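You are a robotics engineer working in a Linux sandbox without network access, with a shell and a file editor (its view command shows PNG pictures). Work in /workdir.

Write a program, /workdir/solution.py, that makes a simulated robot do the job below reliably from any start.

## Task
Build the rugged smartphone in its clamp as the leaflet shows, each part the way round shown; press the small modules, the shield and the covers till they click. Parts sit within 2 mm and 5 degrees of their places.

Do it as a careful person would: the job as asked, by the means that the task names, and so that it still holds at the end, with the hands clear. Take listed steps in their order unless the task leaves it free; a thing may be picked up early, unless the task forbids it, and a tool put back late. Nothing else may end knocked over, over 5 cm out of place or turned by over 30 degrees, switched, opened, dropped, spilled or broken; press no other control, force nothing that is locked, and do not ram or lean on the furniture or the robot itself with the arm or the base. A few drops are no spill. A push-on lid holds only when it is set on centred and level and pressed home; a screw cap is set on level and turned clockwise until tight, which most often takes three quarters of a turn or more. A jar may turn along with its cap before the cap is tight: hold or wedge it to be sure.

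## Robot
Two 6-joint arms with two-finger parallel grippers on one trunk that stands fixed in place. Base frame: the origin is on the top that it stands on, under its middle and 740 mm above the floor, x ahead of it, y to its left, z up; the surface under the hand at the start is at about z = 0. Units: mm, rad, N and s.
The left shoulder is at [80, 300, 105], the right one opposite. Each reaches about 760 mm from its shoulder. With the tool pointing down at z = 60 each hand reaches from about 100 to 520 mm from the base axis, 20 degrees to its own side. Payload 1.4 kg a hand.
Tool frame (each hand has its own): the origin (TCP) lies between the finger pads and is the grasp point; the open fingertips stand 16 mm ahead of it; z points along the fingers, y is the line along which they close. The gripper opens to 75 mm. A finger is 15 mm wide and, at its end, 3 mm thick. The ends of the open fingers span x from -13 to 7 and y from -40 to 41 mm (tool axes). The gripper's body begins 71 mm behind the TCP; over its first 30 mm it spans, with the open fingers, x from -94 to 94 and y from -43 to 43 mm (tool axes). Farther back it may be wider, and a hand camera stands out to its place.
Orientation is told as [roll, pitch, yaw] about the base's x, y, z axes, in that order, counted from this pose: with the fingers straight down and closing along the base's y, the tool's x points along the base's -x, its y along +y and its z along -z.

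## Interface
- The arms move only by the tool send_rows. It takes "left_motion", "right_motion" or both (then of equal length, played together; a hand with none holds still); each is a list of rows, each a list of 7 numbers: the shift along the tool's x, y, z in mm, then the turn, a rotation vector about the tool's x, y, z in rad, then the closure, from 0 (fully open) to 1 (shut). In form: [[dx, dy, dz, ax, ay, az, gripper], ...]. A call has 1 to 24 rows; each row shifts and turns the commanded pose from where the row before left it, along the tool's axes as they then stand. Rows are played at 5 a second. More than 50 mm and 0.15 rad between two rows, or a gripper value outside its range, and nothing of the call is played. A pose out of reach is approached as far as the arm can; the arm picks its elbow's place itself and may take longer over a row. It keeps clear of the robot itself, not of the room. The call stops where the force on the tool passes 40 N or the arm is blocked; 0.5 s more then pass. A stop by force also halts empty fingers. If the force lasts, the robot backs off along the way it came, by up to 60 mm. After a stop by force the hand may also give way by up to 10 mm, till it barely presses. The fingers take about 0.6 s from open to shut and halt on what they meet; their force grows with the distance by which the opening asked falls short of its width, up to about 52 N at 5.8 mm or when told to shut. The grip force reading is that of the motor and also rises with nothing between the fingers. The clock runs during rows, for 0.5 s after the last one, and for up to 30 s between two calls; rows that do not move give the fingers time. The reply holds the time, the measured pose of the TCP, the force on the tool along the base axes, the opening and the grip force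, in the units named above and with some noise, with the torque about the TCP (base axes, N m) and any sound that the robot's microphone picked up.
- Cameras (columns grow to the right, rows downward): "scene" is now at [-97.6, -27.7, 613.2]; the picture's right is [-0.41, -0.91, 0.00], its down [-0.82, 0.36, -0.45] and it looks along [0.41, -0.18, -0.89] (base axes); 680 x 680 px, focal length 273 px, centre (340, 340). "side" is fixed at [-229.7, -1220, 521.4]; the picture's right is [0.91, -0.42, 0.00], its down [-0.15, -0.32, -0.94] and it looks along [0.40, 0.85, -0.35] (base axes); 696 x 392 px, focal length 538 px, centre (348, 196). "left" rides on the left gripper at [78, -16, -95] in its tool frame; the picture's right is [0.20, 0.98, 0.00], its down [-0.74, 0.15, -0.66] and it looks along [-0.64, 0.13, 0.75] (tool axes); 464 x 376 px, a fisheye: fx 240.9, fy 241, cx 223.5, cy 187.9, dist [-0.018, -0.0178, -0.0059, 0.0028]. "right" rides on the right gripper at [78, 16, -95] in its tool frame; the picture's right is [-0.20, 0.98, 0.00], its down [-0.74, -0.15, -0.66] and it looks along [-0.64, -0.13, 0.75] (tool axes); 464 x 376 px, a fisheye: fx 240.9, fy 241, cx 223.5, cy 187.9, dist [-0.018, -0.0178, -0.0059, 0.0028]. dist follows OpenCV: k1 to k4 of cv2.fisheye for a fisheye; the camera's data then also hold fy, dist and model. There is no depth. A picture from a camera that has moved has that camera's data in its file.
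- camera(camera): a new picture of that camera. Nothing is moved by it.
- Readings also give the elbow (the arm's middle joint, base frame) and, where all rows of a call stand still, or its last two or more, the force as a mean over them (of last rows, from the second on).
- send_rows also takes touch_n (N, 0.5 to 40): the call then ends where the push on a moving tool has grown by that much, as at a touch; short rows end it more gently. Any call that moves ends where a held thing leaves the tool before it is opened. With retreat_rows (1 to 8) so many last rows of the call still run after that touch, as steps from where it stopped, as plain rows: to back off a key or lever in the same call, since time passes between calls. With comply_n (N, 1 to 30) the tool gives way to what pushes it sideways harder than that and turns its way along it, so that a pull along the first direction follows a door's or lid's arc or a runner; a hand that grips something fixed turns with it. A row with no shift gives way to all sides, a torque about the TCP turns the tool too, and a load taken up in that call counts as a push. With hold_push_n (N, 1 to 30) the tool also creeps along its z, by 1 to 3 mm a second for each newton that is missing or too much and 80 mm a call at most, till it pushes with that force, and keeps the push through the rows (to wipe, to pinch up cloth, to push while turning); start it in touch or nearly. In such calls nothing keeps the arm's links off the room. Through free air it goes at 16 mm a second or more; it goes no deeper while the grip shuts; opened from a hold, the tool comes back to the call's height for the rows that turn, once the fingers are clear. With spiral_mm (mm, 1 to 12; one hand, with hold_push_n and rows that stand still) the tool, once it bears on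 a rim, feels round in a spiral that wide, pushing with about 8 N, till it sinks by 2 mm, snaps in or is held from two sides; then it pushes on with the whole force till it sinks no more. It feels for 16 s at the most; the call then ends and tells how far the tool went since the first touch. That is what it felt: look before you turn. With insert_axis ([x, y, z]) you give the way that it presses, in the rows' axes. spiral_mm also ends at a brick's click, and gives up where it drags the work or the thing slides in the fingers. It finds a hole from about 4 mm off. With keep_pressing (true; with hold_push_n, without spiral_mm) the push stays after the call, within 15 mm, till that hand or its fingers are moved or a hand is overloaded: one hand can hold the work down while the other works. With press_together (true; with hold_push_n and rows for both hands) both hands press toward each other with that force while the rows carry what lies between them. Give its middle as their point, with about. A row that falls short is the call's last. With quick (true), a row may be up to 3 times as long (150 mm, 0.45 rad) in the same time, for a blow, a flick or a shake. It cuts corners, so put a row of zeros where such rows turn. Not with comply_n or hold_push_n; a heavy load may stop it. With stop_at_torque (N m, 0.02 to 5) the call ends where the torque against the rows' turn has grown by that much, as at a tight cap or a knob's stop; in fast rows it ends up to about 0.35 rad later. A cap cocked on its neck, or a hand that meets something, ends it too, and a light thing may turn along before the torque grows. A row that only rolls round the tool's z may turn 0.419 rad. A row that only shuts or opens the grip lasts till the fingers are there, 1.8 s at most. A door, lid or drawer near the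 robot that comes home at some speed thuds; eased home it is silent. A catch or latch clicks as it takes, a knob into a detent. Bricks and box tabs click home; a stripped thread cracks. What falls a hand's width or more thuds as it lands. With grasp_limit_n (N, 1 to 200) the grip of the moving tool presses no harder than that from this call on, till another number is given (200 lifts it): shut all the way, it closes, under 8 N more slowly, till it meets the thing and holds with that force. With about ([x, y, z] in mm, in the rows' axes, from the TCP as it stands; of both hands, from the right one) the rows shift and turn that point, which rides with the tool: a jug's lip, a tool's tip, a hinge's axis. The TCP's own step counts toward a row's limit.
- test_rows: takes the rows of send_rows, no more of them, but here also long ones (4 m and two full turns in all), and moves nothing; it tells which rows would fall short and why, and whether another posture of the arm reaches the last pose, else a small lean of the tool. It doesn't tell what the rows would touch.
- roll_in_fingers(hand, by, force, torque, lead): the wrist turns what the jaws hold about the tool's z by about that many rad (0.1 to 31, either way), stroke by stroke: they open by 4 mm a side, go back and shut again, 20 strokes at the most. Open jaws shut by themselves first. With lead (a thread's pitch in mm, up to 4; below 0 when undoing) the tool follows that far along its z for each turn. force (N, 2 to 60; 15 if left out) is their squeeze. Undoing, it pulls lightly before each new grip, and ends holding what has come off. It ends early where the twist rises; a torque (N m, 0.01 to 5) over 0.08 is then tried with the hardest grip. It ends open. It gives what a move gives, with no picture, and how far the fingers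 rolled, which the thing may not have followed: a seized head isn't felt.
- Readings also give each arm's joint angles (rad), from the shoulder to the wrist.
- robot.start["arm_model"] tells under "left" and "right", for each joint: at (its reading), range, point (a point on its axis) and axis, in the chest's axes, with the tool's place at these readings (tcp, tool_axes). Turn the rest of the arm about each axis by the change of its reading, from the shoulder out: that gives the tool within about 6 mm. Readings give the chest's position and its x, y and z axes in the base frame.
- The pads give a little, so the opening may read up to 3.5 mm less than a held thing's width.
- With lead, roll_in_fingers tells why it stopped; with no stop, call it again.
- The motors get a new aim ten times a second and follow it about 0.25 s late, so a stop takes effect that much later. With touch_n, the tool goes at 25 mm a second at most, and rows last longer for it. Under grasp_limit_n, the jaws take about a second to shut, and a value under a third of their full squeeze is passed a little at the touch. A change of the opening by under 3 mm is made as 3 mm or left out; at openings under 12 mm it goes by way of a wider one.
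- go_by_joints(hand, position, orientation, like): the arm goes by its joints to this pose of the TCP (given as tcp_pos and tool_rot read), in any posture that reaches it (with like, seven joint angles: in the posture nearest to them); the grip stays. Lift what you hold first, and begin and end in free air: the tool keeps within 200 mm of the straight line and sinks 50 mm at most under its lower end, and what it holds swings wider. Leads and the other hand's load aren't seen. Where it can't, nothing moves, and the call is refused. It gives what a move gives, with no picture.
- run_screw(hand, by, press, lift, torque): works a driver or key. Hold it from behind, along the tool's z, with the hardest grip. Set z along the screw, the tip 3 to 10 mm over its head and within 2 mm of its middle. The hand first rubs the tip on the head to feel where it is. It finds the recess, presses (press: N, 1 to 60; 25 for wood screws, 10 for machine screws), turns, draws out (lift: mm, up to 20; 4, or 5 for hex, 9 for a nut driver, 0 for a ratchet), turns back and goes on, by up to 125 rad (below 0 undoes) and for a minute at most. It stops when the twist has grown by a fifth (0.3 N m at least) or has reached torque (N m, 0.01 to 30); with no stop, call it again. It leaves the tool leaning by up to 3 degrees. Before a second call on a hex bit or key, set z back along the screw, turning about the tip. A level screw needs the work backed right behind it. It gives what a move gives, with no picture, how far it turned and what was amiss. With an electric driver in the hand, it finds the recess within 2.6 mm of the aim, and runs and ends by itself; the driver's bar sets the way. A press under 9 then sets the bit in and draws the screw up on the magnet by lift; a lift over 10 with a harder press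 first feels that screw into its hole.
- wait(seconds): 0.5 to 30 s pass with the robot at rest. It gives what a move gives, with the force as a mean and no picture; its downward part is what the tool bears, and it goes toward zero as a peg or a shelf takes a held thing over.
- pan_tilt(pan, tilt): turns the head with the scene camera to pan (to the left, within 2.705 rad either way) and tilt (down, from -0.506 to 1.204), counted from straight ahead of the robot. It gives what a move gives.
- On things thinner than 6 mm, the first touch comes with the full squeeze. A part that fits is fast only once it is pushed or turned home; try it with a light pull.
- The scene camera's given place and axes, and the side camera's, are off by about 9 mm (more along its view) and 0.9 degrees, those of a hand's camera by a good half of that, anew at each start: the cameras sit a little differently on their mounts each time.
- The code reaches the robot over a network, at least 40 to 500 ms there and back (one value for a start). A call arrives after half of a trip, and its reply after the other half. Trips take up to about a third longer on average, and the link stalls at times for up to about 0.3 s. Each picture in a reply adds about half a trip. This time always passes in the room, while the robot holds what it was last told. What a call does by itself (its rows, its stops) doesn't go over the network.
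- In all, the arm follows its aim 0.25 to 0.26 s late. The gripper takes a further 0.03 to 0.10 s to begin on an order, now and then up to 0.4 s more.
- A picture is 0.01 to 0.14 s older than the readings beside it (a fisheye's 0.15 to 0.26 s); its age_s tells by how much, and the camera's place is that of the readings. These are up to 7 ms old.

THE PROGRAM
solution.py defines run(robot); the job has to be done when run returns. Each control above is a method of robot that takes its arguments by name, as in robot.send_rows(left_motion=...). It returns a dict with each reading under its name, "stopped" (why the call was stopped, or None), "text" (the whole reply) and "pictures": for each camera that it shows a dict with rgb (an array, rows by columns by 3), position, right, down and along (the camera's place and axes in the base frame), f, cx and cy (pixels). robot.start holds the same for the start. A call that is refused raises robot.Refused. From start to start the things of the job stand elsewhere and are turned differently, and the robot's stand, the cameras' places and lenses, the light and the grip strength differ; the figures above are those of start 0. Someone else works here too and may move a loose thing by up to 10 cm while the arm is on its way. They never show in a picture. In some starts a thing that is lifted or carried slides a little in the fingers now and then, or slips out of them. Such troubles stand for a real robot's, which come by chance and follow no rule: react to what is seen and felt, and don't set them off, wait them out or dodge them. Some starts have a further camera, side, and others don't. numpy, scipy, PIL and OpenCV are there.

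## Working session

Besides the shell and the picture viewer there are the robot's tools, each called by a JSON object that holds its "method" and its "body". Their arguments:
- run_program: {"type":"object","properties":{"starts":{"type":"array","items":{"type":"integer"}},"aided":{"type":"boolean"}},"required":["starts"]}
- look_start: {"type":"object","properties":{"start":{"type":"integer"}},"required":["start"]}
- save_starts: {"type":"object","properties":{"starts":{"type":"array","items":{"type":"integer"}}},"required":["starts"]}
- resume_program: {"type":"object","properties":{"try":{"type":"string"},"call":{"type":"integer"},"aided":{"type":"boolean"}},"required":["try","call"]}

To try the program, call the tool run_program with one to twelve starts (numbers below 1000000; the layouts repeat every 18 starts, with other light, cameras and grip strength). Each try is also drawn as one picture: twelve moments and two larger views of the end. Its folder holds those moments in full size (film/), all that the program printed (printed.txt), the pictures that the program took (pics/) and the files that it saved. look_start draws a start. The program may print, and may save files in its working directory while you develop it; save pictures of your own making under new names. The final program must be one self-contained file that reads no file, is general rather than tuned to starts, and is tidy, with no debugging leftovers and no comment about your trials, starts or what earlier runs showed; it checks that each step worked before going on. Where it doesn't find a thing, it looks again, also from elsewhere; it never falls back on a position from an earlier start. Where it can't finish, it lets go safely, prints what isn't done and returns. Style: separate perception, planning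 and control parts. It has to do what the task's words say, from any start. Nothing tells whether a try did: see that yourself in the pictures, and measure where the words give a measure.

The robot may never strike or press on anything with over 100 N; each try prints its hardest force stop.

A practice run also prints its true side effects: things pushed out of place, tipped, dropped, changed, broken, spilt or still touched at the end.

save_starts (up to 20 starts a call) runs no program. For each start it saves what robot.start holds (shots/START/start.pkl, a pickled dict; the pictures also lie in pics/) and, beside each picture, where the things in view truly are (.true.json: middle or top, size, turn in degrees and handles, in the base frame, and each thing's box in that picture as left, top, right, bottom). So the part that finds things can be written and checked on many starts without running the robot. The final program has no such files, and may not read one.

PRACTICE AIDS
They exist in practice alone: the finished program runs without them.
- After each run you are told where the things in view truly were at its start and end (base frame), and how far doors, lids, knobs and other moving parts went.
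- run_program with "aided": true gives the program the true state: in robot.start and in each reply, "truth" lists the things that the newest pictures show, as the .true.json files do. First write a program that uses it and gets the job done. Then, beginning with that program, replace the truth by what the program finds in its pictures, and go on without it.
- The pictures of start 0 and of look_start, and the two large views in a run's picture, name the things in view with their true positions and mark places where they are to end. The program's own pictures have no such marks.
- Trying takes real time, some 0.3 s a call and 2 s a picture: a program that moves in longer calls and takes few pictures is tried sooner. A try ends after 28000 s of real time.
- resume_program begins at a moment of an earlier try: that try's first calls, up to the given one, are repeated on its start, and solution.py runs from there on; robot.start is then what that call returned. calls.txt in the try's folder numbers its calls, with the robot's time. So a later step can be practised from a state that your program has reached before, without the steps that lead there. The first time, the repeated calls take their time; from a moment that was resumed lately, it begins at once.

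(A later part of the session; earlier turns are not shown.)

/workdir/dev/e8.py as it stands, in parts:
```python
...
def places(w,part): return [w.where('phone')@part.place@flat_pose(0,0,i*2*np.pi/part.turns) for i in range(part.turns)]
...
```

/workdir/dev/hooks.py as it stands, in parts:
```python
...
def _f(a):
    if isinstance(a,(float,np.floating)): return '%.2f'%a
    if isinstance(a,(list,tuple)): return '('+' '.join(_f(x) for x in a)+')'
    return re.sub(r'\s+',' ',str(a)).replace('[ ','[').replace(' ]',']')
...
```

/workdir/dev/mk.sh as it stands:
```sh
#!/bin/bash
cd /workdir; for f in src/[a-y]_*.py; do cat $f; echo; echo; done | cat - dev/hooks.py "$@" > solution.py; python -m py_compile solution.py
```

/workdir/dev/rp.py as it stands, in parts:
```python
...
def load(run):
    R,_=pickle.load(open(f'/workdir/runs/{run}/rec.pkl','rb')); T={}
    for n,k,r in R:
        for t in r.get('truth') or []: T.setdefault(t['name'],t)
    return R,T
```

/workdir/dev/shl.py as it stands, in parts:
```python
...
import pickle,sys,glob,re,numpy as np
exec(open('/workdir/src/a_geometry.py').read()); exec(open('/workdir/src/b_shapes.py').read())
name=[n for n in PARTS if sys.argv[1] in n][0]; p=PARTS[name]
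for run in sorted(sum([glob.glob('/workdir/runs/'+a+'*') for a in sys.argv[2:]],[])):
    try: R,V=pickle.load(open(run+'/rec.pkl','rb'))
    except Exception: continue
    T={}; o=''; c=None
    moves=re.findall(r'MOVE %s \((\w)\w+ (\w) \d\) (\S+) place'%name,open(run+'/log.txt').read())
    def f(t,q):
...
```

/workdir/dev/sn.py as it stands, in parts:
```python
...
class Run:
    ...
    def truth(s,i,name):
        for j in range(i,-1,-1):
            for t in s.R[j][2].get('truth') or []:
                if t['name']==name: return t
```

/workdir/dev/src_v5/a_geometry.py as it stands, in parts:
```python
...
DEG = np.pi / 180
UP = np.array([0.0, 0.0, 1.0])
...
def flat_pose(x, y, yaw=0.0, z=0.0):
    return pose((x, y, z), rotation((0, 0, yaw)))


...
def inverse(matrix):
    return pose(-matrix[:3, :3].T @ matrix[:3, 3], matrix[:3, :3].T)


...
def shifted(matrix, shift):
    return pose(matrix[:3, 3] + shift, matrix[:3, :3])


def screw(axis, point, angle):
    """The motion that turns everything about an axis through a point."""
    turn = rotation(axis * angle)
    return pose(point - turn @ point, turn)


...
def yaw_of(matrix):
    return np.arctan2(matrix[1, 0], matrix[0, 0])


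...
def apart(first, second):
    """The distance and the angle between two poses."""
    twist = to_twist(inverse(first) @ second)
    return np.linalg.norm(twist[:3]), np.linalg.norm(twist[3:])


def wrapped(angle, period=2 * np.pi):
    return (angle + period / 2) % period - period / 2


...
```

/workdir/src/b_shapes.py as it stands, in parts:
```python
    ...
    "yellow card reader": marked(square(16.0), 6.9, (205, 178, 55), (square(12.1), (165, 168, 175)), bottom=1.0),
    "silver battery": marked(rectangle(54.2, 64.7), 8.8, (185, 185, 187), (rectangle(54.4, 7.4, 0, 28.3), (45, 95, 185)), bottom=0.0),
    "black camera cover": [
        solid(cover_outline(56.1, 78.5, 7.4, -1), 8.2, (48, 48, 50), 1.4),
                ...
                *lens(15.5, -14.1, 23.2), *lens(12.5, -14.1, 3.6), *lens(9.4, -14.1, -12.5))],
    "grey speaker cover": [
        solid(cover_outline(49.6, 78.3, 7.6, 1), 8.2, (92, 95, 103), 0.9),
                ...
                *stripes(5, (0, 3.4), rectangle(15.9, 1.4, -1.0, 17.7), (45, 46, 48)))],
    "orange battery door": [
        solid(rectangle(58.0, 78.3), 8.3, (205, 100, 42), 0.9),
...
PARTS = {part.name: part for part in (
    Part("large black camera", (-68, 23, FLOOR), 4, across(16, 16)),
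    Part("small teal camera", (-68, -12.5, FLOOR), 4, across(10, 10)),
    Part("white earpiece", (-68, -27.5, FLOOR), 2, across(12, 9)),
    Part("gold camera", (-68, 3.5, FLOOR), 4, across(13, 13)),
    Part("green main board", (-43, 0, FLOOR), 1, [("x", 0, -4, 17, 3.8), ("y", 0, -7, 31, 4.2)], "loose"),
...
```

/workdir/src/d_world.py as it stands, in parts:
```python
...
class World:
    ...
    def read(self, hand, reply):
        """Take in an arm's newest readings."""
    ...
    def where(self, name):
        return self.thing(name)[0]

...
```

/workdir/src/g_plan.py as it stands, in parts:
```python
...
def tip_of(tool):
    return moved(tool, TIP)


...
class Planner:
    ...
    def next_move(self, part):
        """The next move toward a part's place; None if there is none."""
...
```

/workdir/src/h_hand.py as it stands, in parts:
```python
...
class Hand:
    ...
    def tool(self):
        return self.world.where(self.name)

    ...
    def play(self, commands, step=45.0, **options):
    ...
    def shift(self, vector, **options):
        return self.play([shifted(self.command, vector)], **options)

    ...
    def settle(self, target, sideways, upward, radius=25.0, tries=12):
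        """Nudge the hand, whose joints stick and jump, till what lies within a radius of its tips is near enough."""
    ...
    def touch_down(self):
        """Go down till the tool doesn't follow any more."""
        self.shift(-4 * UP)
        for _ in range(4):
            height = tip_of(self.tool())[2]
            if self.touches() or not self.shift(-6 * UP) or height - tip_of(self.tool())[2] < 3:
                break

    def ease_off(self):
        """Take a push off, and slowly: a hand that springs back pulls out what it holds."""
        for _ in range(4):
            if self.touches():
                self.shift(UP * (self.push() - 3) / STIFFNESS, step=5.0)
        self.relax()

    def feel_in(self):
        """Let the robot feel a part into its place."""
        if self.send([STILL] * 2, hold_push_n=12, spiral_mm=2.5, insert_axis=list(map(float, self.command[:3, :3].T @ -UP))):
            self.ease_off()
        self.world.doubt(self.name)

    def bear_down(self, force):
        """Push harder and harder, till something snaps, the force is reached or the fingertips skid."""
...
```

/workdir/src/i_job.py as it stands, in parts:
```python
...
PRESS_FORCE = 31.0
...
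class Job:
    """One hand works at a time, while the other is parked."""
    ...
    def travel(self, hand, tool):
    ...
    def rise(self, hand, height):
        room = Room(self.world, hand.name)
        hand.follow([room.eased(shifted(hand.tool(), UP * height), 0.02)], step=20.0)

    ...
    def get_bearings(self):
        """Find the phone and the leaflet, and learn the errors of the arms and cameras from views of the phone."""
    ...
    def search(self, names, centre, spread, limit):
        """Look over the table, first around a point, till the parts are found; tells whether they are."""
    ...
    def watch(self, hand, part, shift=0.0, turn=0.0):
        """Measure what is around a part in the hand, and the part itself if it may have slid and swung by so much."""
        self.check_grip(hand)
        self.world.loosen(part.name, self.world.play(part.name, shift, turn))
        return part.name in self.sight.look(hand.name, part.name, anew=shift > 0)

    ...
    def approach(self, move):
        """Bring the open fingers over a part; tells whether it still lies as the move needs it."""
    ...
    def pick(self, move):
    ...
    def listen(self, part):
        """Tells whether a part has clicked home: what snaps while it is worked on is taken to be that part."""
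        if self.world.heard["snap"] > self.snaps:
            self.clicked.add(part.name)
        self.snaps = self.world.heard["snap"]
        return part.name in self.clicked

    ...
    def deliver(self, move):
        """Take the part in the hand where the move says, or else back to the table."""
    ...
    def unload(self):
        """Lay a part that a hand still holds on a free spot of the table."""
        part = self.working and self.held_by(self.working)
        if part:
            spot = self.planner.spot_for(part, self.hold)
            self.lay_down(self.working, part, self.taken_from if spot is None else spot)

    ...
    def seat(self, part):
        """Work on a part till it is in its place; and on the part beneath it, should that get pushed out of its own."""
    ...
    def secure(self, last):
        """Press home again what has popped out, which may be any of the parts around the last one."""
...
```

```bash
cd /workdir && sed -n 3290p runs/024_start29/log.txt | cut -c150-260; python - <<'E'
import pickle,glob,numpy as np
R,V=pickle.load(open('/workdir/runs/024_start29/rec.pkl','rb'))
T={}
for n,k,r in R:
    for t in r.get('truth') or []: T[t['name']]=t
for n in ('black camera cover','grey speaker cover','orange battery door','silver battery'): print({k:v for k,v in T[n].items() if k not in('box','boxes')})
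exec(open('/workdir/src/a_geometry.py').read()); exec(open('/workdir/src/b_shapes.py').read())
np.set_printoptions(precision=1,suppress=True)
import re
for run in sorted(glob.glob('/workdir/runs/02[024]*')):
    R,V=pickle.load(open(run+'/rec.pkl','rb'))
    J=[j for j,v in enumerate(V) if v[2]=='orange battery door']
    if not J: continue
    L=open(run+'/log.txt').read(); L=L[L.index('PART orange'):]
    W=V[J[-2]][5]; o=''
    for n in ('black camera cover','grey speaker cover','silver battery'):
        e=inverse(PARTS[n].places[0])@inverse(W['phone'])@W[n]; o+=' %s %5.2f %5.2f y%5.2f |'%(n[:3],e[0,3],e[1,3],yaw_of(e)/DEG)
    print(run[14:],L.count('spiral_mm'),o)
E
```

```text
e comm HEARD snap, pop 
{'name': 'black camera cover', 'centre': [375.0, 104.0, 28.0], 'size': [56.0, 78.0, 14.0], 'yaw': -90.0, 'tilt': 0, 'foot_top_z': [21.0, 35.0]}
{'name': 'grey speaker cover', 'centre': [375.0, -7.0, 28.0], 'size': [50.0, 78.0, 14.0], 'yaw': -91.0, 'tilt': 0, 'foot_top_z': [21.0, 35.0]}
{'name': 'orange battery door', 'centre': [375.0, 47.0, 28.0], 'size': [58.0, 78.0, 14.0], 'yaw': 90.0, 'tilt': 0, 'foot_top_z': [21.0, 35.0]}
{'name': 'silver battery', 'centre': [375.0, 47.0, 23.0], 'size': [54.0, 64.0, 9.0], 'yaw': -90.0, 'tilt': 0, 'foot_top_z': [18.0, 27.0]}
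020_start36 1  bla  0.15 -0.35 y-1.06 | gre  0.45 -0.29 y 0.59 | sil  0.30 -0.24 y-0.02 |
020_start41 5  bla  0.15 -0.20 y 0.02 | gre  0.28 -0.14 y-1.17 | sil  0.01 -0.01 y 0.04 |
020_start44 2  bla  0.03 -0.17 y-0.05 | gre  0.40 -0.25 y-0.16 | sil -0.41  0.15 y-0.08 |
020_start46 2  bla -0.11 -0.23 y-0.24 | gre  0.46 -0.07 y 0.24 | sil  0.21  0.36 y-0.22 |
020_start48 2  bla  0.05 -0.16 y 0.71 | gre -0.55  0.19 y 0.47 | sil  0.17  0.15 y 0.10 |
020_start49 4  bla -0.22  0.17 y-0.50 | gre -0.23  0.11 y 0.11 | sil -0.13  0.17 y 0.01 |
020_start51 7  bla  0.04 -0.14 y 0.42 | gre  0.27 -0.28 y-0.08 | sil  0.12 -0.07 y 0.34 |
020_start53 7  bla -0.12 -0.07 y-0.31 | gre  0.40 -0.23 y 0.83 | sil -0.11  0.18 y-0.16 |
022_start29 1  bla -0.05 -0.26 y-0.28 | gre -0.28 -0.04 y 0.13 | sil  0.60 -0.37 y-0.17 |
022_start43 2  bla -0.03 -0.06 y-0.19 | gre  0.32  0.00 y 0.54 | sil -0.62 -0.21 y-0.07 |
022_start50 3  bla -0.02 -0.17 y-0.06 | gre  0.29 -0.31 y-0.65 | sil  0.11 -0.02 y-0.07 |
024_start29 11  bla -0.11 -0.23 y 0.16 | gre  0.08 -0.14 y-0.49 | sil  0.16  0.11 y-0.32 |
024_start43 1  bla  0.00 -0.05 y 0.61 | gre  0.37  0.01 y 0.30 | sil  0.13  0.26 y 0.10 |
024_start45 5  bla  0.28 -0.44 y 0.44 | gre  0.28 -0.16 y-0.01 | sil  0.37 -0.42 y-0.15 |
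024_start50 1  bla  0.00 -0.06 y-0.44 | gre  0.35 -0.25 y-0.04 | sil  0.35 -0.11 y-0.14 |
024_start52 2  bla -0.12 -0.08 y-0.14 | gre -0.29  0.07 y 0.63 | sil -0.19 -0.02 y-0.16 |
024_start53 4  bla  0.08  0.05 y 0.29 | gre  0.44 -0.08 y-0.16 | sil  0.08  0.15 y 0.07 |
```

```bash
cd /workdir && cat > dev/exp_cover.py <<'E'

# experiment: end covers slid outward before the click
def insert(self, move):
    world, part, hand = self.world, move.part, self.hands[move.hold.hand]
    if not (part.lid and part.turns==1): return _insert(self, move)
    out=np.sign(move.place[0,3])*world.where("phone")[:3,0]
    T=lambda n:(lambda t:'%s y%d t%d z%d'%(np.array(t['centre'][:2],int),t['yaw'],t['tilt'],t['foot_top_z'][0]-21))(self.robot.truth[n])
    def at(lift):
        return shifted(world.where("phone") @ move.place, UP * lift-0.7*out) @ inverse(world.values[part.name])
    self.travel(hand, at(part.depth + 18)); self.watch(hand, part)
    for _ in range(2):
        hand.settle(at(part.depth + 9), 1.0, 2.0); self.watch(hand, part)
        hand.settle(at(part.depth + 3), 0.8, 1.2); self.watch(hand, part)
        hand.settle(at(part.depth + 2.5), 0.55, 1.0, max(part.radius, 20)); o=T(part.name)
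        hand.touch_down(); o+=' > '+T(part.name)+'*'*self.listen(part)
        hand.shift(12*out,step=4.0); o+=' > '+T(part.name)+'*'*self.listen(part)+_f(hand.reply[hand.name+'_contact_force'])
        if self.listen(part): hand.ease_off()
        else: hand.bear_down(PRESS_FORCE)
        print(part.name[:5],move.hold.side[1],o,'>',T(part.name),self.listen(part))
        if self.listen(part): return True
        self.rise(hand, part.depth + 8); self.watch(hand, part, 0.3, 0.02)
    return _insert(self, move)
_insert=Job.insert; Job.insert=insert
def build(s):
    w=s.world; s.get_bearings(); pre=list(PARTS.values())[-4:]
    s.search([p.name for p in pre],w.where('phone')[:3,3],300,24)
    for p in pre: s.seat(p); s.secure(p)
    for n in ('black camera cover','grey speaker cover'):
        e=inverse(PARTS[n].places[0])@w.values[n]; print(n[:3],'%5.2f %5.2f y%5.2f'%(e[0,3],e[1,3],yaw_of(e)/DEG))
Job.build=build
E
dev/mk.sh dev/exp_cover.py
```

```text
(no output)
```

{"method": "run_program", "body": {"starts": [29,45,53,51], "aided": true}}

```text
start 29: the program ran to its end; ended at 744 s after 487 calls; force stops 0; side effects: none; picture: runs/026_start29/film.png
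truly, at the start (base frame, mm): green main board middle [345.0, 225.0, 4.0], turned -167.0 degrees; silver battery middle [160.0, 230.0, 5.0], turned -76.0 degrees; large black camera middle [214.0, 103.0, 4.0], turned 54.0 degrees; gold camera middle [249.0, 139.0, 4.0], turned -163.0 degrees; small teal camera middle [443.0, 39.0, 4.0], turned 55.0 degrees; white earpiece middle [318.0, 126.0, 4.0], turned -122.0 degrees; loudspeaker middle [312.0, -103.0, 4.0], turned 71.0 degrees; blue charging module middle [279.0, 69.0, 4.0], turned -140.0 degrees; yellow card reader middle [462.0, 136.0, 3.0], turned -151.0 degrees; silver buzzer middle [404.0, 184.0, 3.0], turned 30.0 degrees; red headphone jack middle [128.0, -157.0, 4.0], turned -17.0 degrees; black camera cover middle [107.0, 14.0, 7.0], turned -139.0 degrees; grey speaker cover middle [475.0, -224.0, 7.0], turned 126.0 degrees; orange battery door middle [289.0, -394.0, 7.0], turned -1.0 degrees; copper shield middle [283.0, 15.0, 3.0], turned -94.0 degrees; leaflet middle [622.0, 66.0, 133.0], turned -90.0 degrees
truly, at the end (base frame, mm): green main board middle [345.0, 225.0, 4.0], turned -167.0 degrees; silver battery middle [375.0, 47.0, 23.0], turned -90.0 degrees; large black camera middle [214.0, 103.0, 4.0], turned 54.0 degrees; gold camera middle [249.0, 139.0, 4.0], turned -163.0 degrees; small teal camera middle [443.0, 39.0, 4.0], turned 55.0 degrees; white earpiece middle [318.0, 126.0, 4.0], turned -122.0 degrees; loudspeaker middle [312.0, -103.0, 4.0], turned 71.0 degrees; blue charging module middle [279.0, 69.0, 4.0], turned -140.0 degrees; yellow card reader middle [462.0, 136.0, 3.0], turned -151.0 degrees; silver buzzer middle [404.0, 184.0, 3.0], turned 30.0 degrees; red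 headphone jack middle [128.0, -157.0, 4.0], turned -17.0 degrees; black camera cover middle [375.0, 104.0, 28.0], turned -91.0 degrees; grey speaker cover middle [375.0, -7.0, 28.0], turned -91.0 degrees; orange battery door middle [375.0, 47.0, 28.0], turned 90.0 degrees; copper shield middle [283.0, 15.0, 3.0], turned -94.0 degrees
black x [374 104] y-90 t0 z4 > [375 104] y-90 t0 z0 > [375 105] y-90 t2 z0(2.00 -2.50 2.80) > [375 104] y-90 t3 z0 False
black x [374 103] y-90 t1 z5 > [375 104] y-90 t1 z0 > [375 105] y-90 t1 z0(2.90 -3.20 3.20) > [375 104] y-90 t3 z0 False
grey  y [375  -5] y-90 t0 z3 > [375  -7] y-90 t1 z0 > [375  -8] y-89 t2 z-1(1.80 4.90 3.40) > [375  -7] y-90 t1 z1 False
grey  y [374  -7] y-90 t1 z2 > [375  -7] y-90 t1 z0 > [375  -8] y-89 t1 z1(5.20 5.90 3.40) > [375  -7] y-90 t1 z0 False
Setback: the orange battery door did not go in.
Setback: the orange battery door did not go in.
bla -0.01 -0.19 y-0.82
gre  0.19 -0.02 y-0.59
The phone is built.
calls 488 pics 107 cpu 128

start 45: the program ran to its end; ended at 941 s after 610 calls; force stops 0; side effects: none; picture: runs/026_start45/film.png
truly, at the start (base frame, mm): green main board middle [273.0, -204.0, 4.0], turned -143.0 degrees; silver battery middle [272.0, 16.0, 5.0], turned -117.0 degrees; large black camera middle [478.0, 150.0, 4.0], turned 180.0 degrees; gold camera middle [308.0, 123.0, 4.0], turned -123.0 degrees; small teal camera middle [431.0, -78.0, 4.0], turned -68.0 degrees; loudspeaker middle [306.0, -103.0, 4.0], turned -152.0 degrees; blue charging module middle [404.0, -249.0, 4.0], turned 56.0 degrees; yellow card reader middle [208.0, -255.0, 3.0], turned -4.0 degrees; silver buzzer middle [136.0, 78.0, 3.0], turned 27.0 degrees; red headphone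 jack middle [396.0, -321.0, 4.0], turned 147.0 degrees; black camera cover middle [561.0, -353.0, 7.0], turned 0.0 degrees; grey speaker cover middle [268.0, -393.0, 7.0], turned -85.0 degrees; orange battery door middle [238.0, -521.0, 7.0], turned -83.0 degrees; copper shield middle [361.0, 71.0, 3.0], turned -139.0 degrees; leaflet middle [609.0, -32.0, 133.0], turned -91.0 degrees
truly, at the end (base frame, mm): green main board middle [273.0, -204.0, 4.0], turned -143.0 degrees; silver battery middle [375.0, -103.0, 23.0], turned -90.0 degrees; large black camera middle [478.0, 150.0, 4.0], turned 180.0 degrees; gold camera middle [308.0, 123.0, 4.0], turned -123.0 degrees; white earpiece middle [223.0, -88.0, 4.0], turned 72.0 degrees; loudspeaker middle [306.0, -103.0, 4.0], turned -152.0 degrees; blue charging module middle [404.0, -249.0, 4.0], turned 56.0 degrees; yellow card reader middle [208.0, -255.0, 3.0], turned -4.0 degrees; silver buzzer middle [136.0, 78.0, 3.0], turned 27.0 degrees; red headphone jack middle [396.0, -321.0, 4.0], turned 147.0 degrees; black camera cover middle [375.0, -46.0, 28.0], turned -89.0 degrees; grey speaker cover middle [375.0, -157.0, 28.0], turned -89.0 degrees; orange battery door middle [375.0, -103.0, 28.0], turned 91.0 degrees; copper shield middle [361.0, 71.0, 3.0], turned -139.0 degrees
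black y [375 -47] y-90 t1 z5 > [375 -46] y-90 t1 z0 > [375 -45] y-90 t0 z1(-5.20 -5.30 -1.10) > [375 -46] y-90 t2 z0 False
black y [374 -47] y-90 t2 z3 > [375 -46] y-90 t2 z0 > [375 -45] y-90 t1 z0(-2.10 -3.30 1.70) > [375 -46] y-90 t2 z0 False
grey  x [ 374 -156] y-90 t0 z4 > [ 375 -157] y-90 t1 z0 > [ 375 -158] y-90 t2 z0(0.10 3.00 2.90) > [ 375 -157] y-90 t3 z-1 False
grey  x [ 375 -156] y-90 t1 z3 > [ 375 -157] y-90 t1 z0 > [ 375 -158] y-90 t2 z0(0.80 1.80 4.20) > [ 375 -157] y-89 t0 z0 True
Setback: the orange battery door did not go in.
Setback: the orange battery door did not go in.
Setback: the orange battery door did not go in.
Setback: the orange battery door did not go in.
bla -0.17 -0.08 y 1.16
gre  0.46 -0.01 y 0.43
The phone is built.
calls 611 pics 139 cpu 169

start 53: the program ran to its end; ended at 474 s after 292 calls; force stops 0; side effects: none; picture: runs/026_start53/film.png
truly, at the start (base frame, mm): green main board middle [294.0, 186.0, 4.0], turned -144.0 degrees; silver battery middle [197.0, 377.0, 5.0], turned 135.0 degrees; large black camera middle [424.0, 209.0, 4.0], turned 70.0 degrees; gold camera middle [384.0, 270.0, 4.0], turned 137.0 degrees; small teal camera middle [464.0, -54.0, 4.0], turned 178.0 degrees; white earpiece middle [468.0, 77.0, 4.0], turned 102.0 degrees; loudspeaker middle [377.0, -149.0, 4.0], turned 5.0 degrees; blue charging module middle [207.0, 194.0, 4.0], turned -18.0 degrees; yellow card reader middle [382.0, -103.0, 3.0], turned -45.0 degrees; silver buzzer middle [461.0, -246.0, 3.0], turned -5.0 degrees; red headphone jack middle [294.0, -33.0, 4.0], turned -58.0 degrees; black camera cover middle [253.0, -321.0, 7.0], turned -63.0 degrees; grey speaker cover middle [254.0, -118.0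, 7.0], turned -109.0 degrees; orange battery door middle [387.0, -316.0, 7.0], turned 26.0 degrees; copper shield middle [412.0, 371.0, 3.0], turned -81.0 degrees; leaflet middle [592.0, 59.0, 133.0], turned -88.0 degrees
truly, at the end (base frame, mm): green main board middle [294.0, 186.0, 4.0], turned -144.0 degrees; silver battery middle [375.0, 47.0, 23.0], turned -90.0 degrees; large black camera middle [424.0, 209.0, 4.0], turned 70.0 degrees; gold camera middle [384.0, 270.0, 4.0], turned 137.0 degrees; white earpiece middle [468.0, 77.0, 4.0], turned 102.0 degrees; loudspeaker middle [377.0, -149.0, 4.0], turned 5.0 degrees; blue charging module middle [207.0, 194.0, 4.0], turned -18.0 degrees; yellow card reader middle [382.0, -103.0, 3.0], turned -45.0 degrees; silver buzzer middle [461.0, -246.0, 3.0], turned -5.0 degrees; red headphone jack middle [294.0, -33.0, 4.0], turned -58.0 degrees; black camera cover middle [375.0, 104.0, 28.0], turned -91.0 degrees; grey speaker cover middle [375.0, -7.0, 28.0], turned -90.0 degrees; orange battery door middle [375.0, 47.0, 28.0], turned -91.0 degrees; copper shield middle [412.0, 371.0, 3.0], turned -81.0 degrees
black y [375 103] y-90 t0 z4 > [375 104] y-90 t1 z0 > [375 105] y-90 t2 z0(-0.40 -3.40 2.00) > [375 104] y-90 t1 z0 False
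black y [375 103] y-90 t1 z4 > [375 104] y-90 t1 z0 > [375 105] y-91 t1 z0(0.70 -3.20 4.10) > [375 104] y-91 t0 z0 True
grey  x [375  -6] y-90 t0 z4 > [376  -5] y-90 t0 z0 > [375  -8] y-90 t2 z0(3.90 6.00 2.00) > [375  -7] y-90 t0 z0 True
bla -0.30 -0.02 y-0.68
gre  0.47  0.12 y 0.01
The phone is built.
calls 293 pics 71 cpu 73

start 51: the program ran to its end; ended at 587 s after 300 calls; force stops 0; side effects: none; picture: runs/026_start51/film.png
truly, at the start (base frame, mm): green main board middle [233.0, 362.0, 4.0], turned -147.0 degrees; silver battery middle [423.0, 425.0, 5.0], turned 102.0 degrees; large black camera middle [241.0, -39.0, 4.0], turned 166.0 degrees; gold camera middle [400.0, 308.0, 4.0], turned -69.0 degrees; small teal camera middle [147.0, 180.0, 4.0], turned 64.0 degrees; white earpiece middle [331.0, 190.0, 4.0], turned 120.0 degrees; loudspeaker middle [234.0, -183.0, 4.0], turned -132.0 degrees; blue charging module middle [408.0, 209.0, 4.0], turned -103.0 degrees; yellow card reader middle [292.0, 178.0, 3.0], turned 55.0 degrees; silver buzzer middle [433.0, -118.0, 3.0], turned 137.0 degrees; red headphone jack middle [168.0, 137.0, 4.0], turned 147.0 degrees; black camera cover middle [338.0, -177.0, 7.0], turned 158.0 degrees; grey speaker cover middle [216.0, 75.0, 7.0], turned 74.0 degrees; orange battery door middle [474.0, -248.0, 7.0], turned 119.0 degrees; copper shield middle [193.0, 183.0, 3.0], turned -107.0 degrees; leaflet middle [611.0, 90.0, 133.0], turned -92.0 degrees
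truly, at the end (base frame, mm): green main board middle [233.0, 362.0, 4.0], turned -147.0 degrees; silver battery middle [375.0, 47.0, 23.0], turned -90.0 degrees; large black camera middle [241.0, -39.0, 4.0], turned 166.0 degrees; gold camera middle [400.0, 308.0, 4.0], turned -69.0 degrees; small teal camera middle [147.0, 180.0, 4.0], turned 64.0 degrees; white earpiece middle [331.0, 190.0, 4.0], turned 120.0 degrees; loudspeaker middle [234.0, -183.0, 4.0], turned -132.0 degrees; blue charging module middle [408.0, 209.0, 4.0], turned -103.0 degrees; yellow card reader middle [292.0, 178.0, 3.0], turned 55.0 degrees; silver buzzer middle [433.0, -118.0, 3.0], turned 137.0 degrees; red headphone jack middle [168.0, 137.0, 4.0], turned 147.0 degrees; black camera cover middle [375.0, 104.0, 28.0], turned -90.0 degrees; grey speaker cover middle [375.0, -7.0, 28.0], turned -90.0 degrees; orange battery door middle [375.0, 47.0, 28.0], turned -90.0 degrees; copper shield middle [193.0, 183.0, 3.0], turned -107.0 degrees
black x [375 103] y-90 t0 z5 > [375 104] y-90 t0 z0 > [375 105] y-90 t2 z0(0.80 -2.60 3.10) > [375 104] y-90 t0 z0 True
grey  x [375  -6] y-90 t0 z5 > [375  -7] y-90 t1 z0 > [375  -8] y-90 t3 z0(1.40 2.40 2.00) > [375  -7] y-90 t0 z0 True
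bla -0.11 -0.11 y 0.44
gre  0.74  0.01 y 0.05
The phone is built.
calls 301 pics 72 cpu 76
```

```bash
cd /workdir && cat > dev/exp_door.py <<'E'

# experiment: offer the door repeatedly under different protocols
def build(s):
    w=s.world; s.get_bearings(); dr=PARTS['orange battery door']; pre=[PARTS[n] for n in ('silver battery','black camera cover','grey speaker cover')]
    s.search([p.name for p in pre+[dr]],w.where('phone')[:3,3],300,24)
    k=int(abs(s.robot.truth['silver battery']['centre'][0]))%2
    for p,y in zip(pre,(0,0.8,0.8 if k else -0.8)):
        p.places[0]=p.places[0]@flat_pose(0,0,y*DEG); s.seat(p); p.places[0]=p.places[0]@flat_pose(0,0,-y*DEG)
    T=lambda n:(lambda t:'(%d,%d y%d t%d z%d)'%(t['centre'][0]%50-25,(t['centre'][1]+28)%50-25,wrapped(t['yaw']+90,180),t['tilt'],t['foot_top_z'][0]-21))(s.robot.truth[n])
    done=0; H=lambda:(inverse(w.where('phone'))@w.where(dr.name))[2,3]-21
    while done<len(PROT):
        try:
            move=s.next_move(dr)
            if not s.approach(move): continue
            s.pick(move)
            if move.spot is not None: s.deliver(move); continue
            hand=s.hands[move.hold.hand]; print(move.hold.side,move.hold.tilt)
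            while done<len(PROT):
                side=PROT[done]
                at=lambda lift: shifted(w.where('phone')@move.place,UP*lift)@inverse(w.values[dr.name])
                s.travel(hand,at(dr.depth+18)) if tip_of(hand.tool())[2]>70 or apart(hand.tool(),at(10))[0]>30 else None
                s.watch(hand,dr,0.3,0.02)
                hand.settle(at(dr.depth+9),1,2); s.watch(hand,dr); hand.settle(at(dr.depth+4),0.8,1.2); s.watch(hand,dr)
                along=side*w.where('phone')[:3,0]
                if side:
                    tgt=screw(np.cross(UP,along),tip_of(at(dr.depth+3)),0.025)@shifted(at(dr.depth+3),-1.5*along)
                    hand.settle(tgt,0.7,1.0,40); hand.touch_down(); o=T(dr.name)
                    hand.shift(14*along-4*UP,step=4.0); o+=T(dr.name)+'%.1f'%H()
                    for y in (1,1,-3,-1,2):
                        if H()<3.5: break
                        hand.play([screw(UP,tip_of(hand.command),y*DEG)@screw(np.cross(UP,along),tip_of(hand.command),-0.008)@shifted(hand.command,-1.5*UP+along)],0.5); o+=T(dr.name)+'%.1f'%H()
                    o+=_f(hand.reply[hand.name+'_contact_force']); hand.ease_off()
                else:
                    hand.settle(at(dr.depth+2.5),0.55,1.0,49); hand.touch_down(); o=T(dr.name)+'%.1f'%H()
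                    if H()>3.5: hand.bear_down(28); o+=' bear '+T(dr.name)+'%.1f'%H()
                    else: hand.ease_off()
                done+=1
                print(side,o,w.heard['snap'],w.heard['pop']); s.watch(hand,dr,0.3,0.04)
                s.rise(hand,dr.depth+10); s.watch(hand,dr,0.3,0.02)
                if done==5 or s.robot.truth[dr.name]['tilt']>4: s.planner.setbacks[dr.name,move.hold.side]+=3; s.unload(); break
        except Setback as e: print(e); s.unload()
    for n in ('black camera cover','grey speaker cover'):
        e=inverse(PARTS[n].places[0])@w.values[n]; print(n[:3],'%5.2f %5.2f y%5.2f'%(e[0,3],e[1,3],yaw_of(e)/DEG))
Job.build=build
PROT=[1,-1,0,0,1,-1,1,0,0,-1]
E
dev/mk.sh dev/exp_door.py
```

```text
(no output)
```

{"method": "run_program", "body": {"starts": [29,51,53], "aided": true}}

```text
start 29: the program ran to its end; ended at 810 s after 610 calls; force stops 1, the hardest at 40 N; side effects: none; picture: runs/027_start29/film.png
truly, at the start (base frame, mm): green main board middle [345.0, 225.0, 4.0], turned -167.0 degrees; silver battery middle [160.0, 230.0, 5.0], turned -76.0 degrees; large black camera middle [214.0, 103.0, 4.0], turned 54.0 degrees; gold camera middle [249.0, 139.0, 4.0], turned -163.0 degrees; small teal camera middle [443.0, 39.0, 4.0], turned 55.0 degrees; white earpiece middle [318.0, 126.0, 4.0], turned -122.0 degrees; loudspeaker middle [312.0, -103.0, 4.0], turned 71.0 degrees; blue charging module middle [279.0, 69.0, 4.0], turned -140.0 degrees; yellow card reader middle [462.0, 136.0, 3.0], turned -151.0 degrees; silver buzzer middle [404.0, 184.0, 3.0], turned 30.0 degrees; red headphone jack middle [128.0, -157.0, 4.0], turned -17.0 degrees; black camera cover middle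 [107.0, 14.0, 7.0], turned -139.0 degrees; grey speaker cover middle [475.0, -224.0, 7.0], turned 126.0 degrees; orange battery door middle [289.0, -394.0, 7.0], turned -1.0 degrees; copper shield middle [283.0, 15.0, 3.0], turned -94.0 degrees; leaflet middle [622.0, 66.0, 133.0], turned -90.0 degrees
truly, at the end (base frame, mm): green main board middle [345.0, 225.0, 4.0], turned -167.0 degrees; silver battery middle [375.0, 47.0, 23.0], turned -90.0 degrees; large black camera middle [214.0, 103.0, 4.0], turned 54.0 degrees; gold camera middle [249.0, 139.0, 4.0], turned -163.0 degrees; white earpiece middle [318.0, 126.0, 4.0], turned -122.0 degrees; loudspeaker middle [312.0, -103.0, 4.0], turned 71.0 degrees; blue charging module middle [279.0, 69.0, 4.0], turned -140.0 degrees; yellow card reader middle [462.0, 136.0, 3.0], turned -151.0 degrees; silver buzzer middle [404.0, 184.0, 3.0], turned 30.0 degrees; red headphone jack middle [128.0, -157.0, 4.0], turned -17.0 degrees; black camera cover middle [375.0, 104.0, 28.0], turned -90.0 degrees; grey speaker cover middle [375.0, -7.0, 28.0], turned -91.0 degrees; orange battery door middle [172.0, 37.0, 7.0], turned 3.0 degrees; copper shield middle [283.0, 15.0, 3.0], turned -94.0 degrees
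Setback: the black camera cover is not where it was.
('right', 'y', 0) -0.24
1 (1,1 y0 t1 z6)(1,0 y0 t4 z3)4.5(0,0 y0 t4 z3)4.2(0,0 y0 t4 z3)4.1(0,0 y0 t4 z3)3.8(0,0 y-1 t4 z4)4.3(0,0 y0 t3 z4)4.5(-1.60 0.30 1.70) 2 0
-1 (0,-2 y0 t1 z6)(1,0 y-1 t2 z5)5.1(1,0 y0 t2 z5)5.2(1,1 y0 t2 z5)5.1(1,0 y-1 t2 z5)5.3(2,-1 y-2 t2 z5)5.3(2,-1 y-2 t2 z6)5.2(0.00 -1.70 6.60) 2 0
0 (1,0 y0 t1 z7)6.2 bear (1,0 y-1 t5 z2)4.5 2 0
('left', 'y', 0) 0.0
0 (1,0 y0 t0 z7)7.4 bear (2,0 y0 t7 z0)4.0 2 0
('left', 'y', 2) 0.0
1 (1,3 y0 t2 z5)(1,1 y0 t3 z4)5.5(1,1 y1 t3 z4)5.2(1,1 y2 t3 z4)5.7(0,0 y0 t3 z4)5.3(0,0 y-1 t2 z5)5.3(0,0 y-1 t2 z5)5.6(1.40 -1.00 6.50) 2 0
('left', 'x', 3) -0.12
-1 (0,-3 y0 t2 z6)(0,0 y0 t4 z3)4.8(0,0 y0 t4 z3)4.5(0,0 y0 t4 z3)4.6(1,0 y0 t4 z3)4.6(1,0 y-1 t4 z3)4.6(1,0 y0 t4 z3)5.0(1.10 -1.30 5.10) 2 0
1 (0,0 y0 t1 z7)(0,-1 y0 t2 z7)8.9(0,0 y0 t3 z7)8.9(-1,0 y1 t2 z7)8.2(-1,-1 y0 t2 z7)7.9(-1,-1 y0 t2 z7)7.7(-1,-1 y0 t2 z7)7.6(2.50 1.60 9.40) 2 0
0 (-1,-1 y0 t0 z7)7.5 bear (0,0 y0 t4 z3)5.6 2 0
0 (0,-1 y0 t1 z6)6.1 bear (1,-1 y0 t2 z6)6.6 2 0
-1 (0,-2 y0 t1 z6)(1,0 y0 t4 z4)5.5(1,1 y0 t4 z3)5.3(1,1 y0 t4 z3)5.6(2,0 y0 t4 z3)5.5(2,0 y-1 t4 z3)5.4(1,0 y0 t4 z4)5.3(-3.60 0.80 3.50) 2 0
bla -0.14 -0.29 y-0.09
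gre  0.22 -0.11 y-1.28
The phone is built.
calls 611 pics 125 cpu 154

start 51: the program ran to its end; ended at 1044 s after 623 calls; force stops 0; side effects: none; picture: runs/027_start51/film.png
truly, at the start (base frame, mm): green main board middle [233.0, 362.0, 4.0], turned -147.0 degrees; silver battery middle [423.0, 425.0, 5.0], turned 102.0 degrees; large black camera middle [241.0, -39.0, 4.0], turned 166.0 degrees; gold camera middle [400.0, 308.0, 4.0], turned -69.0 degrees; small teal camera middle [147.0, 180.0, 4.0], turned 64.0 degrees; white earpiece middle [331.0, 190.0, 4.0], turned 120.0 degrees; loudspeaker middle [234.0, -183.0, 4.0], turned -132.0 degrees; blue charging module middle [408.0, 209.0, 4.0], turned -103.0 degrees; yellow card reader middle [292.0, 178.0, 3.0], turned 55.0 degrees; silver buzzer middle [433.0, -118.0, 3.0], turned 137.0 degrees; red headphone jack middle [168.0, 137.0, 4.0], turned 147.0 degrees; black camera cover middle [338.0, -177.0, 7.0], turned 158.0 degrees; grey speaker cover middle [216.0, 75.0, 7.0], turned 74.0 degrees; orange battery door middle [474.0, -248.0, 7.0], turned 119.0 degrees; copper shield middle [193.0, 183.0, 3.0], turned -107.0 degrees; leaflet middle [611.0, 90.0, 133.0], turned -92.0 degrees
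truly, at the end (base frame, mm): green main board middle [233.0, 362.0, 4.0], turned -147.0 degrees; silver battery middle [375.0, 47.0, 23.0], turned -90.0 degrees; large black camera middle [241.0, -39.0, 4.0], turned 166.0 degrees; gold camera middle [400.0, 308.0, 4.0], turned -69.0 degrees; small teal camera middle [147.0, 180.0, 4.0], turned 64.0 degrees; white earpiece middle [331.0, 190.0, 4.0], turned 120.0 degrees; loudspeaker middle [234.0, -183.0, 4.0], turned -132.0 degrees; blue charging module middle [408.0, 209.0, 4.0], turned -103.0 degrees; yellow card reader middle [292.0, 178.0, 3.0], turned 55.0 degrees; silver buzzer middle [433.0, -118.0, 3.0], turned 137.0 degrees; red headphone jack middle [168.0, 137.0, 4.0], turned 147.0 degrees; black camera cover middle [375.0, 104.0, 28.0], turned -89.0 degrees; grey speaker cover middle [375.0, -7.0, 28.0], turned -89.0 degrees; orange battery door middle [176.0, 0.0, 7.0], turned -90.0 degrees; copper shield middle [193.0, 183.0, 3.0], turned -107.0 degrees
('left', 'y', 2) 0.0
1 (0,1 y0 t3 z5)(0,1 y0 t4 z4)5.7(0,1 y1 t5 z4)5.7(-1,1 y2 t4 z4)5.4(0,0 y0 t3 z4)4.3(0,0 y0 t3 z4)4.3(0,0 y0 t3 z4)4.1(-1.30 4.30 8.20) 2 0
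-1 (0,0 y0 t1 z7)(0,0 y-1 t3 z7)8.0(0,0 y0 t3 z7)8.2(0,1 y1 t3 z7)7.8(0,0 y0 t1 z7)6.9(-1,-1 y-2 t1 z7)6.6(0,0 y-1 t1 z7)6.5(-1.70 -2.10 7.40) 2 0
0 (1,0 y0 t1 z6)5.7 bear (1,0 y0 t8 z0)3.7 3 1
('left', 'y', 0) 0.0
0 (0,0 y0 t1 z6)6.5 bear (0,0 y0 t7 z0)2.4 3 1
('left', 'x', 3) 0.0
1 (0,1 y0 t2 z6)(0,0 y1 t3 z0)1.6(-1.30 3.50 1.20) 3 1
('left', 'x', 1) 0.0
-1 (0,-2 y0 t2 z5)(0,0 y0 t4 z4)6.4(1,0 y1 t4 z4)6.1(1,1 y1 t4 z4)5.6(0,0 y0 t3 z0)1.1(-2.80 -0.70 5.10) 3 1
1 (1,2 y0 t2 z5)(1,0 y0 t4 z4)5.3(1,0 y1 t4 z3)5.0(0,0 y1 t3 z0)1.0(2.10 2.50 4.30) 3 1
0 (0,0 y0 t0 z7)7.2 bear (0,0 y0 t2 z5)5.9 3 1
0 (0,1 y0 t0 z7)6.9 bear (0,1 y0 t3 z4)6.8 3 1
-1 (1,-3 y0 t3 z5)(1,0 y0 t6 z4)7.1(2,1 y1 t5 z4)6.7(2,1 y1 t5 z4)6.9(1,0 y0 t5 z4)6.8(1,0 y-1 t5 z4)6.9(1,0 y0 t5 z4)6.5(-3.90 2.40 3.50) 3 1
bla -0.18 -0.04 y 0.76
gre  0.58  0.01 y 0.65
The phone is built.
calls 624 pics 140 cpu 162

start 53: the program ran to its end; ended at 818 s after 557 calls; force stops 0; side effects: none; picture: runs/027_start53/film.png
truly, at the start (base frame, mm): green main board middle [294.0, 186.0, 4.0], turned -144.0 degrees; silver battery middle [197.0, 377.0, 5.0], turned 135.0 degrees; large black camera middle [424.0, 209.0, 4.0], turned 70.0 degrees; gold camera middle [384.0, 270.0, 4.0], turned 137.0 degrees; small teal camera middle [464.0, -54.0, 4.0], turned 178.0 degrees; white earpiece middle [468.0, 77.0, 4.0], turned 102.0 degrees; loudspeaker middle [377.0, -149.0, 4.0], turned 5.0 degrees; blue charging module middle [207.0, 194.0, 4.0], turned -18.0 degrees; yellow card reader middle [382.0, -103.0, 3.0], turned -45.0 degrees; silver buzzer middle [461.0, -246.0, 3.0], turned -5.0 degrees; red headphone jack middle [294.0, -33.0, 4.0], turned -58.0 degrees; black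 camera cover middle [253.0, -321.0, 7.0], turned -63.0 degrees; grey speaker cover middle [254.0, -118.0, 7.0], turned -109.0 degrees; orange battery door middle [387.0, -316.0, 7.0], turned 26.0 degrees; copper shield middle [412.0, 371.0, 3.0], turned -81.0 degrees; leaflet middle [592.0, 59.0, 133.0], turned -88.0 degrees
truly, at the end (base frame, mm): green main board middle [294.0, 186.0, 4.0], turned -144.0 degrees; silver battery middle [375.0, 47.0, 23.0], turned -90.0 degrees; large black camera middle [424.0, 209.0, 4.0], turned 70.0 degrees; gold camera middle [384.0, 270.0, 4.0], turned 137.0 degrees; small teal camera middle [464.0, -54.0, 4.0], turned 178.0 degrees; loudspeaker middle [377.0, -149.0, 4.0], turned 5.0 degrees; blue charging module middle [207.0, 194.0, 4.0], turned -18.0 degrees; yellow card reader middle [382.0, -103.0, 3.0], turned -45.0 degrees; silver buzzer middle [461.0, -246.0, 3.0], turned -5.0 degrees; red headphone jack middle [294.0, -33.0, 4.0], turned -58.0 degrees; black camera cover middle [375.0, 104.0, 28.0], turned -89.0 degrees; grey speaker cover middle [375.0, -7.0, 28.0], turned -89.0 degrees; orange battery door middle [255.0, 60.0, 7.0], turned 121.0 degrees; copper shield middle [412.0, 371.0, 3.0], turned -81.0 degrees
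('left', 'y', 0) 0.0
1 (0,2 y0 t2 z5)(0,0 y1 t4 z4)6.1(-1,-1 y1 t4 z4)5.6(-1,-1 y2 t4 z4)5.2(0,0 y1 t3 z1)2.7(0.30 3.70 1.60) 2 0
-1 (-1,0 y0 t1 z6)(-1,0 y0 t4 z3)4.6(-1,0 y0 t4 z3)4.4(-1,0 y1 t4 z1)3.1(-0.90 -2.20 2.20) 2 0
0 (1,0 y0 t0 z7)6.8 bear (1,0 y1 t3 z1)2.9 2 0
0 (0,-1 y0 t0 z7)6.7 bear (0,0 y1 t1 z0)-0.4 3 0
1 (-1,2 y0 t3 z5)(0,0 y1 t4 z1)2.3(-2.50 4.90 0.80) 3 1
('left', 'y', 2) 0.0
-1 (2,-2 y0 t2 z5)(2,-1 y-1 t4 z4)7.0(2,0 y0 t4 z2)4.7(2,0 y1 t4 z0)2.2(-1.10 -1.40 1.70) 3 1
1 (0,2 y0 t2 z5)(0,0 y0 t4 z3)4.5(0,0 y0 t5 z2)4.2(0,0 y1 t5 z1)3.2(-5.60 6.40 1.90) 3 1
('left', 'x', 3) 0.0
0 (1,0 y0 t0 z7)7.2 bear (1,0 y0 t0 z7)6.7 3 1
0 (0,-1 y0 t1 z6)6.7 bear (0,-1 y0 t3 z5)5.6 3 1
-1 (1,-2 y0 t3 z5)(2,0 y0 t5 z4)6.9(2,1 y1 t5 z1)3.9(2,0 y1 t5 z1)3.7(2,1 y1 t5 z1)4.0(2,0 y0 t5 z1)4.2(2,0 y0 t5 z1)4.0(-0.40 -1.70 5.50) 3 1
bla -0.20 -0.03 y 0.54
gre  0.54  0.09 y 1.32
The phone is built.
calls 558 pics 136 cpu 164
```

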